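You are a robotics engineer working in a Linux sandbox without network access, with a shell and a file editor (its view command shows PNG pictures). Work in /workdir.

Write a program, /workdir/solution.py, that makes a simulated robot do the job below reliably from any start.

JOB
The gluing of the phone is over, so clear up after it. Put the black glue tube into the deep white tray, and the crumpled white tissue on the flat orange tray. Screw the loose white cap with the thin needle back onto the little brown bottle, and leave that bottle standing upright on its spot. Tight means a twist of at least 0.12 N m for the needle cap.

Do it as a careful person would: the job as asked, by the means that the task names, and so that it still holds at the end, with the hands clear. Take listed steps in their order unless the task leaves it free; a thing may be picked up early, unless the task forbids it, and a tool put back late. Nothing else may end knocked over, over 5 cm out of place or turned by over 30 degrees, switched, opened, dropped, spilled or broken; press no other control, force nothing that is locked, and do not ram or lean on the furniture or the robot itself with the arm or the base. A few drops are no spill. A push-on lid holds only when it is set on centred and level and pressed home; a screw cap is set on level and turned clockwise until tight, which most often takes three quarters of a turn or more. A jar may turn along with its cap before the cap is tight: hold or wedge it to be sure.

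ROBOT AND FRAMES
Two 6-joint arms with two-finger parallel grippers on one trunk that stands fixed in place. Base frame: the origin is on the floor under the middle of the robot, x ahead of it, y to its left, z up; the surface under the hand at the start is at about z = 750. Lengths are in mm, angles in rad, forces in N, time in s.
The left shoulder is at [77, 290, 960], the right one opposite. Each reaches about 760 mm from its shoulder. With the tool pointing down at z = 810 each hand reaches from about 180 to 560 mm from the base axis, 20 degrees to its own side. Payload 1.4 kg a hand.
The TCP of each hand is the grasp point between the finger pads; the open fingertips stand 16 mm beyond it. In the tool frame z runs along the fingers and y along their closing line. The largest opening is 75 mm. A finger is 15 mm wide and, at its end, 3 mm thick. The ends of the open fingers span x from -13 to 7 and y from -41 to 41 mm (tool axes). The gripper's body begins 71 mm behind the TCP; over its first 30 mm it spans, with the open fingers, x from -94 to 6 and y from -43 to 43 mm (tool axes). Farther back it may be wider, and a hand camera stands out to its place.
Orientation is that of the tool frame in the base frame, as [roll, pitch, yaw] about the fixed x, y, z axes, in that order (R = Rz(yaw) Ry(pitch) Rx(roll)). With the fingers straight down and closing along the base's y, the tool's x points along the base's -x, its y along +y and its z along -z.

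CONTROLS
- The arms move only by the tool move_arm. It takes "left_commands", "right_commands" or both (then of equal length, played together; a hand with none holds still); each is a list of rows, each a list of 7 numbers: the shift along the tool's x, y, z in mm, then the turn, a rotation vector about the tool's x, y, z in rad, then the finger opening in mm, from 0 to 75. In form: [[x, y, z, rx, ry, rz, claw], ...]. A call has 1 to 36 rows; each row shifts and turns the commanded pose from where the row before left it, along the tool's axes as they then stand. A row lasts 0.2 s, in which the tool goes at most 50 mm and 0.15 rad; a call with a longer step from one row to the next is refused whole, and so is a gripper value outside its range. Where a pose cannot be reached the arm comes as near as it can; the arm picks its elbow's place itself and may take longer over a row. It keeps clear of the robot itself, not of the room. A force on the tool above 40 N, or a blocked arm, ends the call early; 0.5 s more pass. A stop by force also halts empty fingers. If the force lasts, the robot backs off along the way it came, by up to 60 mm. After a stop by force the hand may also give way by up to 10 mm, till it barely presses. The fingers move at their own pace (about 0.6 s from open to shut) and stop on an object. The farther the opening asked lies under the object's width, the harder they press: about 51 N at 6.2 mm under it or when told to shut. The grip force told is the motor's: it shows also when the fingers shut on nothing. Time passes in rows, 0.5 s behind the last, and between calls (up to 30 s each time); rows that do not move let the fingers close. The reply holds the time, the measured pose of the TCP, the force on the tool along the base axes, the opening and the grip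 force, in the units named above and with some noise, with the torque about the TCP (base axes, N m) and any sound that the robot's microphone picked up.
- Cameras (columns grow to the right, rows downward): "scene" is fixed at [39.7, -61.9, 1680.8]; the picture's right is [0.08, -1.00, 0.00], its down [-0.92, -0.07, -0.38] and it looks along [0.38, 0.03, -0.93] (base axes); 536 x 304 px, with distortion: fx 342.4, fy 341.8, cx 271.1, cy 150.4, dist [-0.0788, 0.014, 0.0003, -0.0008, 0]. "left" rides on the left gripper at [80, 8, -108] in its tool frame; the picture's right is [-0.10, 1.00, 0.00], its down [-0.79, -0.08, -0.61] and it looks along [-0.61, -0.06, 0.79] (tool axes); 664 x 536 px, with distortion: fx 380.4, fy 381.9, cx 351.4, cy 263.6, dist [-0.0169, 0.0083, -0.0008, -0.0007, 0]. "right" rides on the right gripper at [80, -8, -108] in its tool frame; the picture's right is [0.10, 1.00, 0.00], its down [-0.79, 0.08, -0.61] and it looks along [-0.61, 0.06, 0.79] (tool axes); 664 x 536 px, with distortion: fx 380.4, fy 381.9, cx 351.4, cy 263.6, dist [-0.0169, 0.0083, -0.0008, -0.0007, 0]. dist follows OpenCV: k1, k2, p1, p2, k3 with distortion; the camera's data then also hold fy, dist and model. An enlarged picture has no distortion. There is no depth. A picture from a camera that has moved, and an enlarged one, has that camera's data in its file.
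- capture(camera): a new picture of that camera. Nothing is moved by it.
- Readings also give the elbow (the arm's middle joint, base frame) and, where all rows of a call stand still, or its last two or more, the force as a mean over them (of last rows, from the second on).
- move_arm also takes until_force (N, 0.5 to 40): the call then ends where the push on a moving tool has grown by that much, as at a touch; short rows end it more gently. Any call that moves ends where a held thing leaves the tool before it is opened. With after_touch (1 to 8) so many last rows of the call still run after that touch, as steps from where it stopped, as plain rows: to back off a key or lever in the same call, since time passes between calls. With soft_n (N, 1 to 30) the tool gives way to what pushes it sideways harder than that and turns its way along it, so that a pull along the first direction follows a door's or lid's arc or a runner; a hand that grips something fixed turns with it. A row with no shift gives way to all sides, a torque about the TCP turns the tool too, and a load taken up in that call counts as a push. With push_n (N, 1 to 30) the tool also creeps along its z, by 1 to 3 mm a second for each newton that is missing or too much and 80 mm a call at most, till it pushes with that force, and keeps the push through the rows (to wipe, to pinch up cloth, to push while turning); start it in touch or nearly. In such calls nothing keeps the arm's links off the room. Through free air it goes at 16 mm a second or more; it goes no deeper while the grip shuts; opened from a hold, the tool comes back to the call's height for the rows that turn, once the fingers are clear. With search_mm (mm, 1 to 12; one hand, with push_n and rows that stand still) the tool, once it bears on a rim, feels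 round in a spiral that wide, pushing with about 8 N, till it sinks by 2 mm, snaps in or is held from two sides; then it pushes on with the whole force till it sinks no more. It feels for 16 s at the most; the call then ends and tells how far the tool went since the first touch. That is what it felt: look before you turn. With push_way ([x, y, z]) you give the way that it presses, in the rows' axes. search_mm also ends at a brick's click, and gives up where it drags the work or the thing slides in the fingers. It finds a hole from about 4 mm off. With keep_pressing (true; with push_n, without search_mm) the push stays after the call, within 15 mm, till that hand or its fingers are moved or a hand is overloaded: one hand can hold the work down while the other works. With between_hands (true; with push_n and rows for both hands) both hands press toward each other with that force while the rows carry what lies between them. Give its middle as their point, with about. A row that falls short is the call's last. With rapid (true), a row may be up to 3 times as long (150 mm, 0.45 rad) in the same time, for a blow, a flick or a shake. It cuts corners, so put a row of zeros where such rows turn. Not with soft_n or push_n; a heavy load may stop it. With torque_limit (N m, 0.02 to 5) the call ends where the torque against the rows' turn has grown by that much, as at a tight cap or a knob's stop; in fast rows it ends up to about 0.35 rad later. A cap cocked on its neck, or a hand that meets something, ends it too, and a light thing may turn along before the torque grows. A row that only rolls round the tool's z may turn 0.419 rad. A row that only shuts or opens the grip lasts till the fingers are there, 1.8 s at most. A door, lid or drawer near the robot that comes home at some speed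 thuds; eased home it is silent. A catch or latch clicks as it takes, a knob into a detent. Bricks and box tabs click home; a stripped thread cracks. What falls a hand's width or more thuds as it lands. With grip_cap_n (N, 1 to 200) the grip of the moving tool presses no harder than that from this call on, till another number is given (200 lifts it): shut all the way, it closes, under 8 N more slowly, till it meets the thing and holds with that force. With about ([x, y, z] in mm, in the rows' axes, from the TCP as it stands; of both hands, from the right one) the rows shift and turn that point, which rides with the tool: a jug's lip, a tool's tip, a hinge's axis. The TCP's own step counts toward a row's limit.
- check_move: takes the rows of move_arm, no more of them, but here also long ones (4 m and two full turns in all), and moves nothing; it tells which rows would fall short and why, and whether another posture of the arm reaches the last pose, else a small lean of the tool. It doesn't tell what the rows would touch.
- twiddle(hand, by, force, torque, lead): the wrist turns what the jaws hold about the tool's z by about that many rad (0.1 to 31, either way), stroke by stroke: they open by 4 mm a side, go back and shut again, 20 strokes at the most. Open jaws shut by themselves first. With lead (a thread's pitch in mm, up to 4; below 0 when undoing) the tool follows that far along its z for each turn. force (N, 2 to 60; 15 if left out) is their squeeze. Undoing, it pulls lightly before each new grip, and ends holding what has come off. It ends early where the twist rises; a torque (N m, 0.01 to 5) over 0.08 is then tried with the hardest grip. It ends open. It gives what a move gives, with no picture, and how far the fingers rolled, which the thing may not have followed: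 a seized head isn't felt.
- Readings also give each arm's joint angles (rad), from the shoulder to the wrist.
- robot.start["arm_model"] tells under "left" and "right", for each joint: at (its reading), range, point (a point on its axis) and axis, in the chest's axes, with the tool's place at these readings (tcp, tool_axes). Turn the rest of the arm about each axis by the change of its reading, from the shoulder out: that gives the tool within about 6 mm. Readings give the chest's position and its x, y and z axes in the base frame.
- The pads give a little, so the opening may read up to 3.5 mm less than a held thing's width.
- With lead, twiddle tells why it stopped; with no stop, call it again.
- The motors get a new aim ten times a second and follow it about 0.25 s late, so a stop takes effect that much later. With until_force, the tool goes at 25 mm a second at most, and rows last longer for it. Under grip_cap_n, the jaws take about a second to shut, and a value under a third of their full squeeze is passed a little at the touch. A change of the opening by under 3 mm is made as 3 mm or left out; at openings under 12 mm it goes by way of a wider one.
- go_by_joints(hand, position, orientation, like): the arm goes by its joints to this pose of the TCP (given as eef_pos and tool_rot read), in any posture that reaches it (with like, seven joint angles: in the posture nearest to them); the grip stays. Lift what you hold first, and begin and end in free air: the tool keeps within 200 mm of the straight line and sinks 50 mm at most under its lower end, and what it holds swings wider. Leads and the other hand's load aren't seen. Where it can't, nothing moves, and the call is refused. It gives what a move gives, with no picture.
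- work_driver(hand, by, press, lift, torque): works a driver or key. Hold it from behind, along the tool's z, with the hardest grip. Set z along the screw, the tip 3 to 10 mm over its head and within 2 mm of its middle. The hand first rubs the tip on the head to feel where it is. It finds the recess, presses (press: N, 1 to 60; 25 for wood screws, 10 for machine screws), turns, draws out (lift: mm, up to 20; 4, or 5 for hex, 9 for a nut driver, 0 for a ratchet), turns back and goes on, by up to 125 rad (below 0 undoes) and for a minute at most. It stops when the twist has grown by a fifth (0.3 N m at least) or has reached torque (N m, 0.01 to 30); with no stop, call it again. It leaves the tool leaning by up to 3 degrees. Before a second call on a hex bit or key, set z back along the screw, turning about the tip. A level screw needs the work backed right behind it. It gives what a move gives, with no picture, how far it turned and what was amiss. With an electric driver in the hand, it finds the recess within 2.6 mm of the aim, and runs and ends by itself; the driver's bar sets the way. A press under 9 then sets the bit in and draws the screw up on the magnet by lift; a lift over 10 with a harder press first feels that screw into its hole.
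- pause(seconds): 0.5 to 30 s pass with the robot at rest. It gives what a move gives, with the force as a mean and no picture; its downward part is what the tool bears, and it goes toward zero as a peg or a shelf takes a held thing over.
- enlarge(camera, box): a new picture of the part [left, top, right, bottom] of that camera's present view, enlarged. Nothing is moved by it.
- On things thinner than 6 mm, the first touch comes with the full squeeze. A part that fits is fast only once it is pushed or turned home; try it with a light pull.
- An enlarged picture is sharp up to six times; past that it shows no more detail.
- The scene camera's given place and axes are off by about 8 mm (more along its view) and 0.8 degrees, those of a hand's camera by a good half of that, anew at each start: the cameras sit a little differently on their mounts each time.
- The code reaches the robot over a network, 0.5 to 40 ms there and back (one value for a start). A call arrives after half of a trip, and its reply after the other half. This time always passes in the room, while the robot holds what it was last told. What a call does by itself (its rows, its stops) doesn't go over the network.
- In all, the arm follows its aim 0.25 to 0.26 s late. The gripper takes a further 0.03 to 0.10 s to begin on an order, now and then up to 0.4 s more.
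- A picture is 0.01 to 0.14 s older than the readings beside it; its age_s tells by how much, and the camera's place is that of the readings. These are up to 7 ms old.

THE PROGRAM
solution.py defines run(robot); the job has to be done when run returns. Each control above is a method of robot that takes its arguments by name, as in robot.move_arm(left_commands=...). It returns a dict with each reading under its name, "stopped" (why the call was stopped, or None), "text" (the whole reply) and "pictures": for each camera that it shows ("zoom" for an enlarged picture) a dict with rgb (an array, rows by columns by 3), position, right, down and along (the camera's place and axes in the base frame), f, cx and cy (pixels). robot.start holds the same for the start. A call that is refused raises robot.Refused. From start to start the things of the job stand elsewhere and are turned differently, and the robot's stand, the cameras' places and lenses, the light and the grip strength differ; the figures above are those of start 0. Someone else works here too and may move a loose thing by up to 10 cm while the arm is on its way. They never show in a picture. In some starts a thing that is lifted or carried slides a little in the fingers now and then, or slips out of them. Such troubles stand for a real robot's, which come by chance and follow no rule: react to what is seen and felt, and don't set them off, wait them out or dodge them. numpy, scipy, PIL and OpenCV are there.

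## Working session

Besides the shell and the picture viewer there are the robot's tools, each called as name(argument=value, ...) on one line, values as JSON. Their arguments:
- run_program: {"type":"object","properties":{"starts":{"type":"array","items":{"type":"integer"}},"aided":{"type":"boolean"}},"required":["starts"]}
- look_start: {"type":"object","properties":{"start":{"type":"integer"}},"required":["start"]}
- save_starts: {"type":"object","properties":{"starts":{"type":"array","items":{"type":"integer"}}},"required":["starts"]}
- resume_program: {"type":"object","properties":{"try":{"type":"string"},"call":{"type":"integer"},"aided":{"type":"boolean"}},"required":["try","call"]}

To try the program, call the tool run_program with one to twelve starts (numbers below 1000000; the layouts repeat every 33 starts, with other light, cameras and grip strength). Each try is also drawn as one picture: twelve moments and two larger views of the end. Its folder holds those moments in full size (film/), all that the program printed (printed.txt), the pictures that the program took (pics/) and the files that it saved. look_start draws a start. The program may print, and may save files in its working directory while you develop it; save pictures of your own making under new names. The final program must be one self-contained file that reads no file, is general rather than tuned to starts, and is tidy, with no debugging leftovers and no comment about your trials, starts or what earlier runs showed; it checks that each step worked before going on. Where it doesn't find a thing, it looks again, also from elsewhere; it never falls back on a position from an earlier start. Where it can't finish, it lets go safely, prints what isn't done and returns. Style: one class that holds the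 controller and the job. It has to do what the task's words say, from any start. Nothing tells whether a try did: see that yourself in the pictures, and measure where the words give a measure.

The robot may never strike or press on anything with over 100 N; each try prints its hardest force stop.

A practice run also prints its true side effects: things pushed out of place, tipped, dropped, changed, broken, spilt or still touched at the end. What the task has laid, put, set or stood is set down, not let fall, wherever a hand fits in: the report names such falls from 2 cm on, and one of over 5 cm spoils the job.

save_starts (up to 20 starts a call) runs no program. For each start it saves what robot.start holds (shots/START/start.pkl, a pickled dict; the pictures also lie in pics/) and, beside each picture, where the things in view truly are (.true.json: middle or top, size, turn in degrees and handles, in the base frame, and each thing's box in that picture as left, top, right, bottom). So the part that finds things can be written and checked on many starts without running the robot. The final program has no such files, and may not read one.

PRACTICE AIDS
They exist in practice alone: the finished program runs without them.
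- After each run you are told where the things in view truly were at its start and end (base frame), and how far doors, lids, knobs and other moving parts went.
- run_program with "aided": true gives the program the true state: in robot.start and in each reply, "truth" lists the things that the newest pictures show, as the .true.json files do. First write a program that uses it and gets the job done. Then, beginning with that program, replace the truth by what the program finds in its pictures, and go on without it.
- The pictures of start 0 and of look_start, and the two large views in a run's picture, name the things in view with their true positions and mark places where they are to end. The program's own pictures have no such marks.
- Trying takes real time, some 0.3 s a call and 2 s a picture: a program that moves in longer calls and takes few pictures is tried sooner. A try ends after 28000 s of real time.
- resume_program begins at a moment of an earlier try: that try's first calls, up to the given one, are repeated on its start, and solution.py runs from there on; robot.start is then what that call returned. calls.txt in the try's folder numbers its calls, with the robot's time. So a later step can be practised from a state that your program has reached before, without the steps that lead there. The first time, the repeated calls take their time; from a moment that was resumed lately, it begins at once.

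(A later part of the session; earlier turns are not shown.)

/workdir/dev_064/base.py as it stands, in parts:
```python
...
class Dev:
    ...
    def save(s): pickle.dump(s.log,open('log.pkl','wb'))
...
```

View /tmp/z65.png

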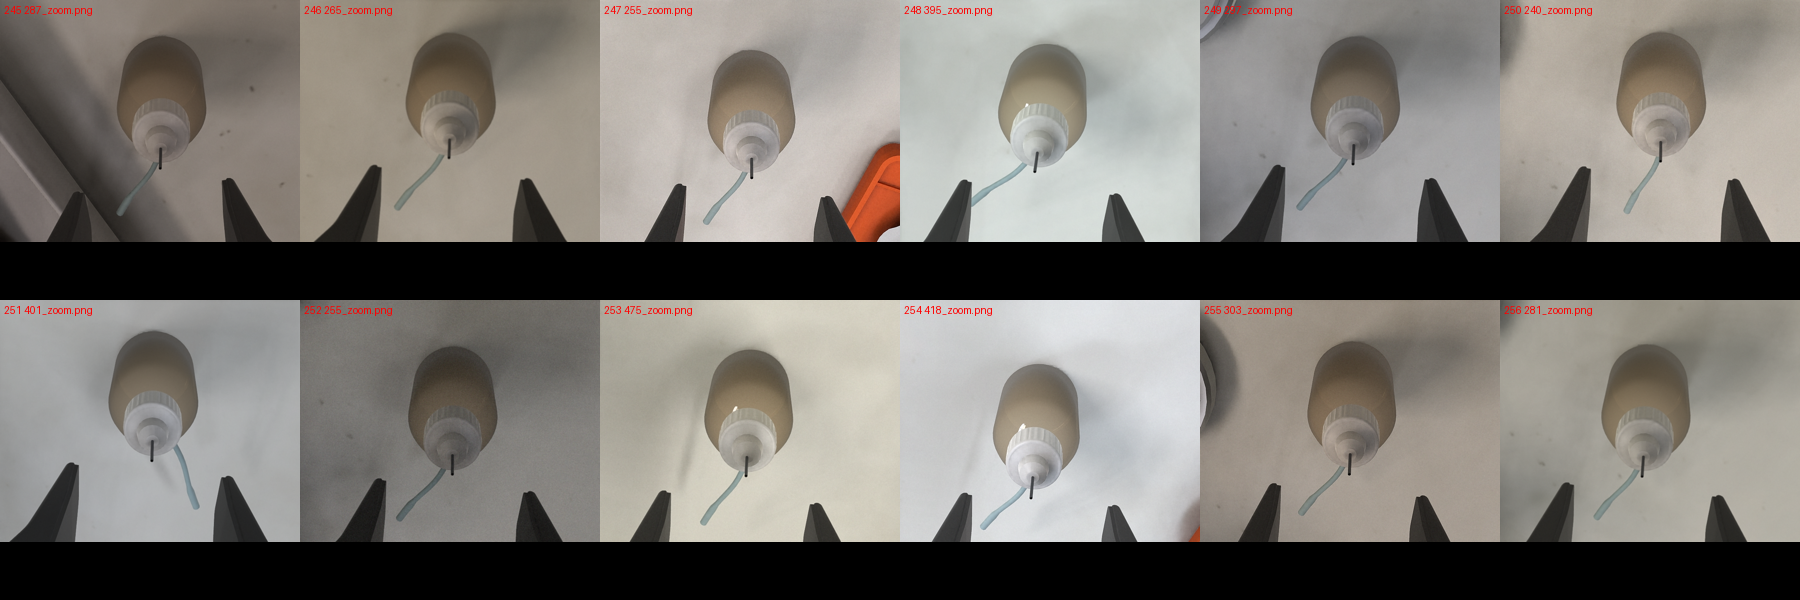

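View /tmp/f65.png

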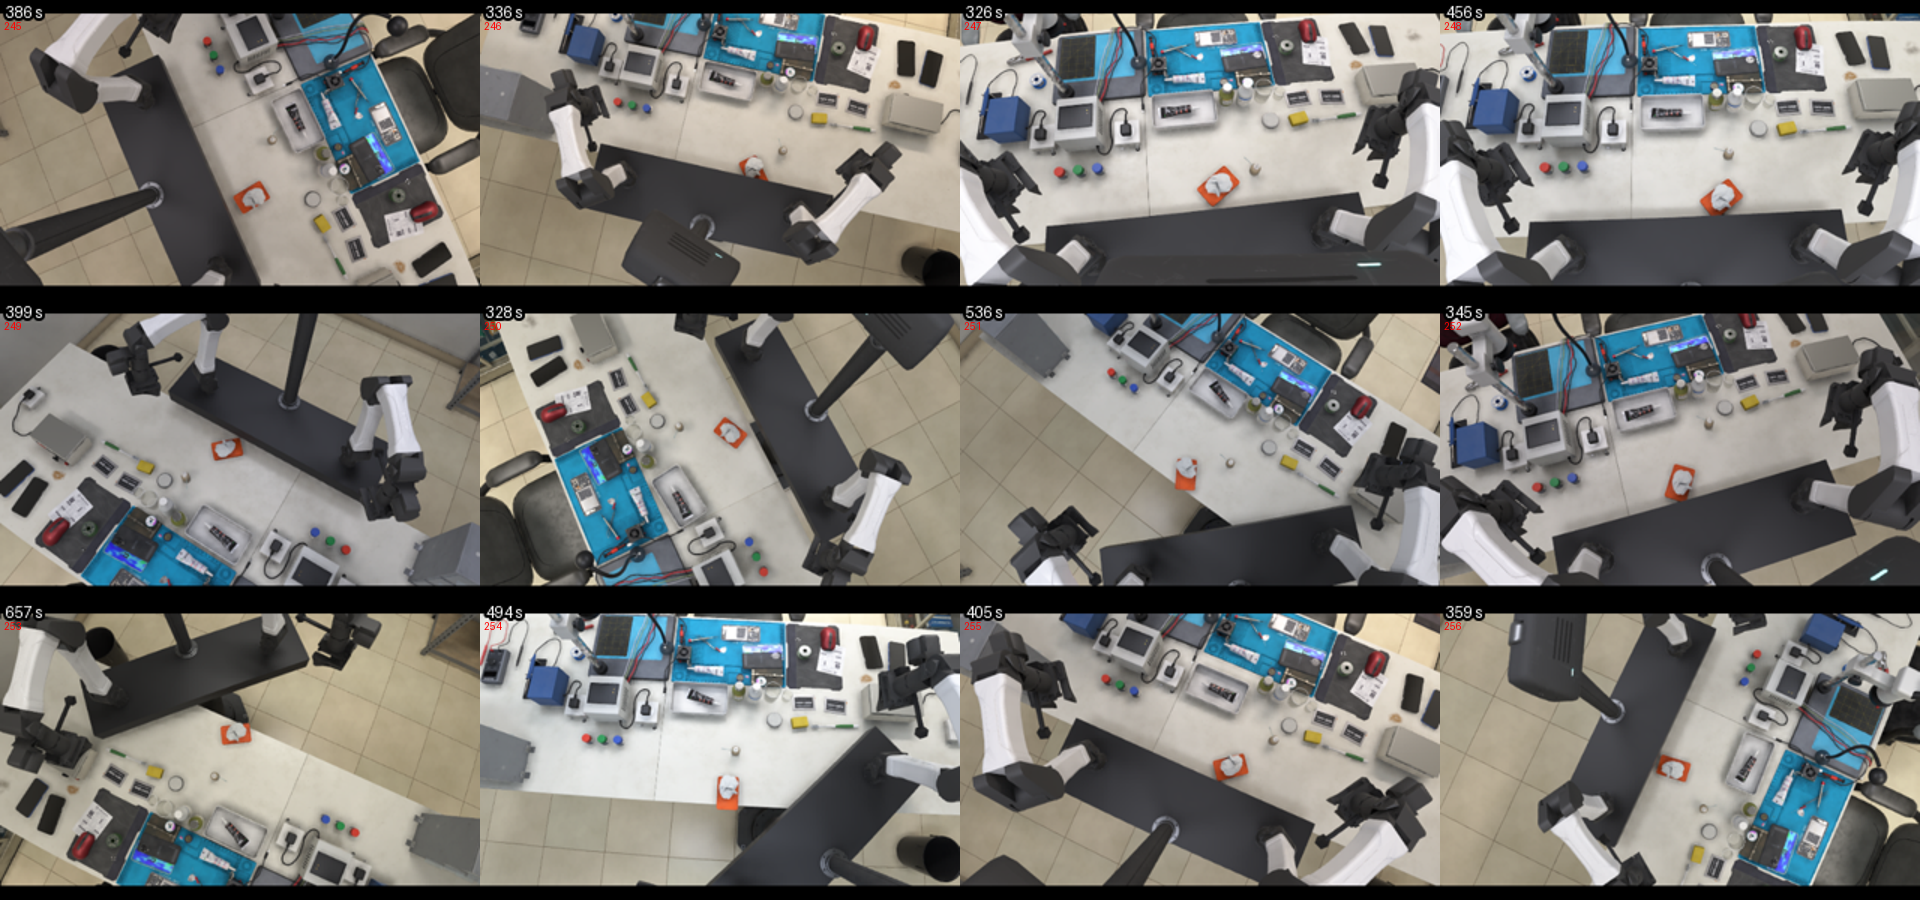

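```bash
cd /workdir; for s in 253 255; do echo == $s; sed -n 48,135p runs/065_start$s/calls.txt | cut -c1-150; done; ls runs/065_start255/film
```

```text
== 253
48 89.5 s move_arm
49 89.6 s capture
50 91.5 s move_arm
51 91.5 s capture
52 93.6 s move_arm
53 95.0 s move_arm
54 95.9 s move_arm
55 96.9 s move_arm
56 97.8 s move_arm
57 99.4 s move_arm
58 101.4 s move_arm
59 102.1 s go_by_joints
60 103.1 s move_arm
61 105.4 s move_arm
62 106.8 s move_arm
63 112.8 s move_arm
64 113.8 s move_arm
65 115.1 s move_arm
66 117.1 s move_arm
67 117.9 s go_by_joints
68 119.0 s move_arm
69 120.4 s move_arm
70 121.5 s move_arm
71 122.7 s move_arm
72 124.0 s move_arm
73 124.1 s capture
74 129.5 s move_arm
75 135.5 s move_arm
76 135.6 s capture
77 135.6 s enlarge
78 137.6 s move_arm
79 137.6 s capture
80 137.7 s enlarge
81 139.8 s move_arm
82 141.2 s move_arm
83 143.1 s move_arm
84 143.9 s go_by_joints
85 144.8 s move_arm
86 147.2 s move_arm
87 149.8 s move_arm
88 150.5 s go_by_joints
89 151.9 s move_arm
90 153.0 s move_arm
91 154.4 s move_arm
92 156.5 s move_arm
93 156.6 s capture
94 156.6 s enlarge
95 158.7 s move_arm
96 158.7 s capture
97 158.8 s enlarge
98 161.1 s move_arm
99 162.2 s move_arm
100 164.2 s move_arm
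101 165.0 s go_by_joints
102 165.9 s move_arm
103 168.3 s move_arm
104 169.6 s move_arm
105 172.8 s move_arm
106 172.8 s capture
107 175.0 s move_arm
108 175.1 s capture
109 175.2 s enlarge
110 177.4 s move_arm
111 177.4 s capture
112 179.2 s move_arm
113 179.2 s capture
114 179.3 s enlarge
115 181.5 s move_arm
116 181.6 s capture
117 181.7 s enlarge
118 181.7 s enlarge
119 181.8 s enlarge
120 185.1 s move_arm
121 186.0 s move_arm
122 187.2 s move_arm
123 189.1 s move_arm
124 189.9 s go_by_joints
125 191.0 s move_arm
126 192.2 s move_arm
127 193.3 s move_arm
128 194.5 s move_arm
129 195.8 s move_arm
130 195.9 s capture
131 196.2 s capture
132 196.3 s enlarge
133 196.4 s enlarge
134 201.9 s move_arm
135 206.7 s move_arm
== 255
48 89.9 s move_arm
49 89.9 s capture
50 91.5 s move_arm
51 92.6 s move_arm
52 93.6 s move_arm
53 94.9 s move_arm
54 96.8 s move_arm
55 97.5 s go_by_joints
56 98.5 s move_arm
57 100.6 s move_arm
58 102.9 s move_arm
59 103.6 s go_by_joints
60 104.9 s move_arm
61 106.2 s move_arm
62 107.3 s move_arm
63 111.6 s move_arm
64 119.5 s move_arm
65 119.6 s capture
66 121.6 s move_arm
67 121.6 s capture
68 123.3 s move_arm
69 124.4 s move_arm
70 125.3 s move_arm
71 126.2 s move_arm
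72 127.6 s move_arm
73 129.5 s move_arm
74 130.2 s go_by_joints
75 131.2 s move_arm
76 133.5 s move_arm
77 135.8 s move_arm
78 136.6 s go_by_joints
79 137.9 s move_arm
80 139.1 s move_arm
81 140.2 s move_arm
82 148.2 s move_arm
83 152.5 s move_arm
84 152.5 s capture
85 154.6 s move_arm
86 154.6 s capture
87 156.4 s move_arm
88 157.5 s move_arm
89 159.4 s move_arm
90 160.2 s go_by_joints
91 161.1 s move_arm
92 163.2 s move_arm
93 164.5 s move_arm
94 167.9 s move_arm
95 167.9 s capture
96 169.7 s move_arm
97 170.8 s move_arm
98 171.8 s move_arm
99 173.7 s move_arm
100 174.4 s go_by_joints
101 175.5 s move_arm
102 176.7 s move_arm
103 177.6 s move_arm
104 178.7 s move_arm
105 180.0 s move_arm
106 180.0 s capture
107 180.3 s capture
108 185.3 s move_arm
109 185.3 s capture
110 187.2 s move_arm
111 187.2 s capture
112 188.5 s move_arm
113 189.2 s move_arm
114 189.9 s move_arm
115 190.6 s move_arm
116 191.4 s move_arm
117 192.1 s move_arm
118 192.8 s move_arm
119 193.5 s move_arm
120 194.3 s move_arm
121 195.0 s move_arm
122 195.7 s move_arm
123 196.4 s move_arm
124 197.2 s go_by_joints
125 198.1 s move_arm
126 199.2 s move_arm
127 200.3 s move_arm
128 201.9 s move_arm
129 201.9 s capture
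130 203.8 s move_arm
131 203.8 s capture
132 205.1 s move_arm
133 205.8 s move_arm
134 206.5 s move_arm
135 207.3 s move_arm
00_0s.png
01_20s.png
02_40s.png
03_90s.png
04_112s.png
05_133s.png
06_168s.png
07_197s.png
08_231s.png
09_291s.png
10_350s.png
11_405s.png
```

```bash
cd /workdir; cat > /tmp/m66.py <<'E'
import glob, os
from PIL import Image, ImageDraw
def pick(s,lo,hi):
    out=[]
    for p in sorted(glob.glob(f'runs/065_start{s}/pics/*.png')):
        n=int(os.path.basename(p)[:3])
        if lo<=n<=hi and 'zoom' not in p: out.append((s,p))
    return out
L=pick(253,48,114)+pick(255,46,135)
cols=7; rows=(len(L)+cols-1)//cols
z=Image.new('RGB',(cols*280,rows*226))
for i,(s,p) in enumerate(L):
    im=Image.open(p).convert('RGB'); im.thumbnail((280,226))
    ImageDraw.Draw(im).text((4,4),f'{s} {os.path.basename(p)}',fill=(255,0,0))
    z.paste(im,((i%cols)*280,(i//cols)*226))
z.save('/tmp/s65.png')
E
python3 /tmp/m66.py
```

```text
(no output)
```

View /tmp/s65.png

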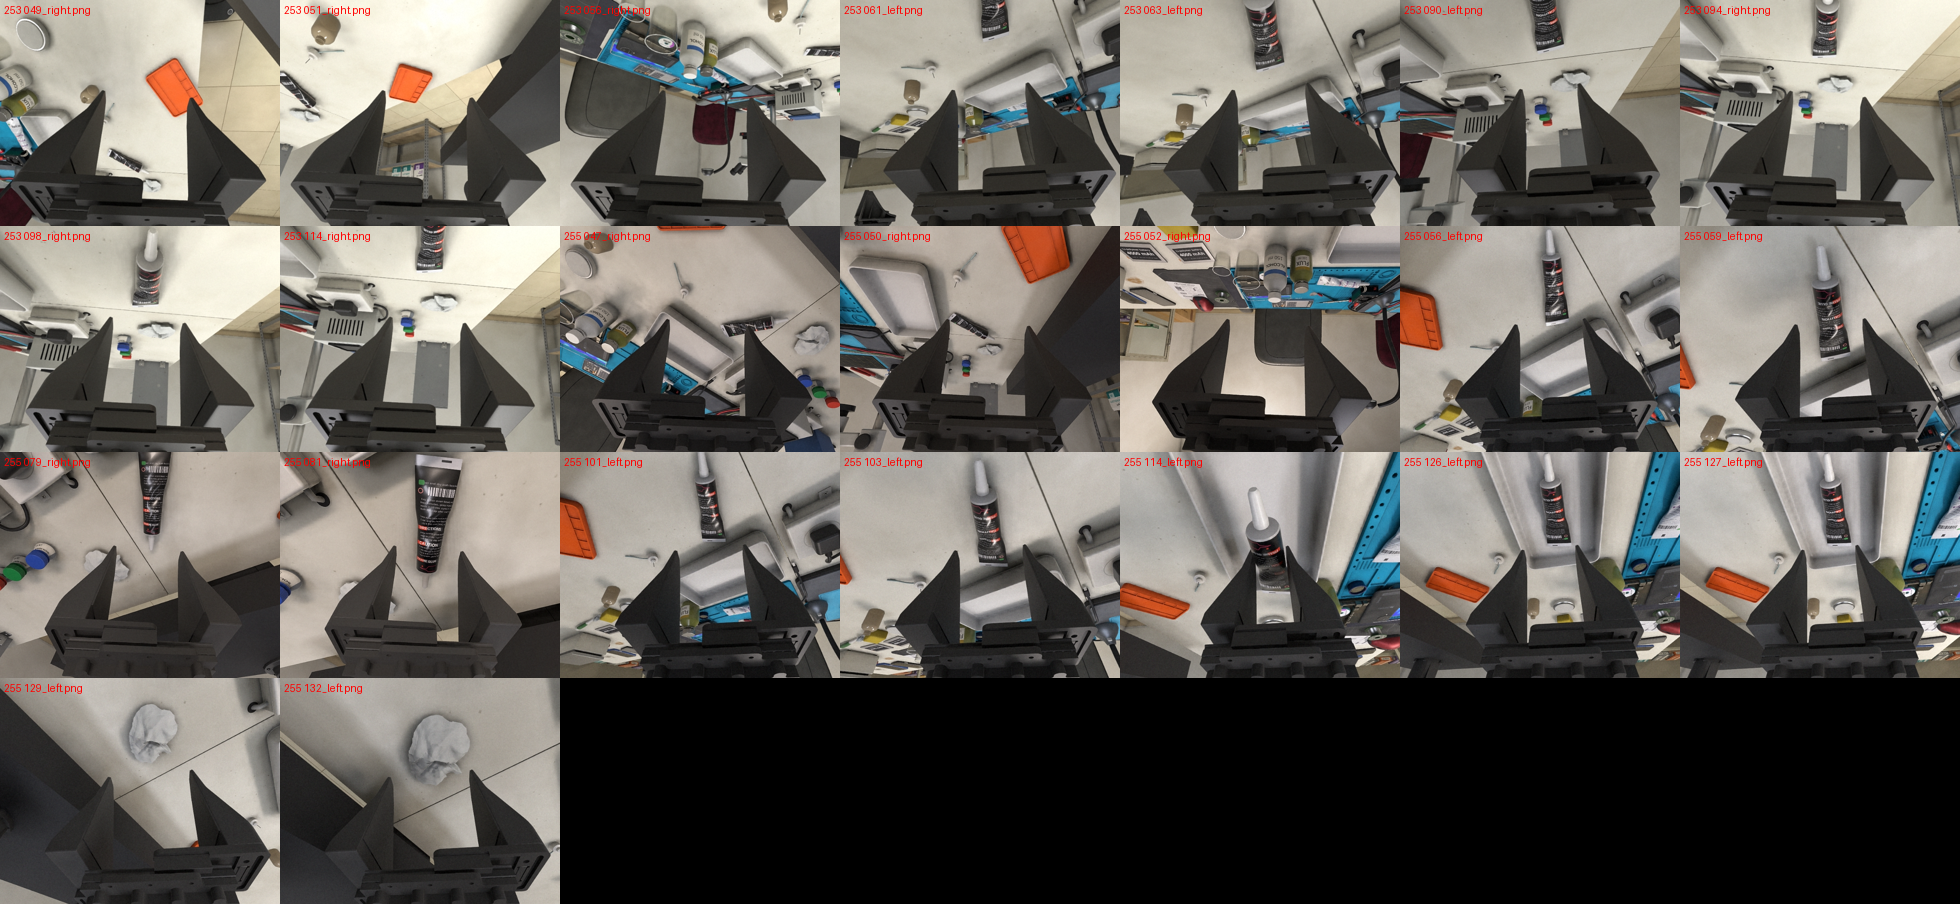

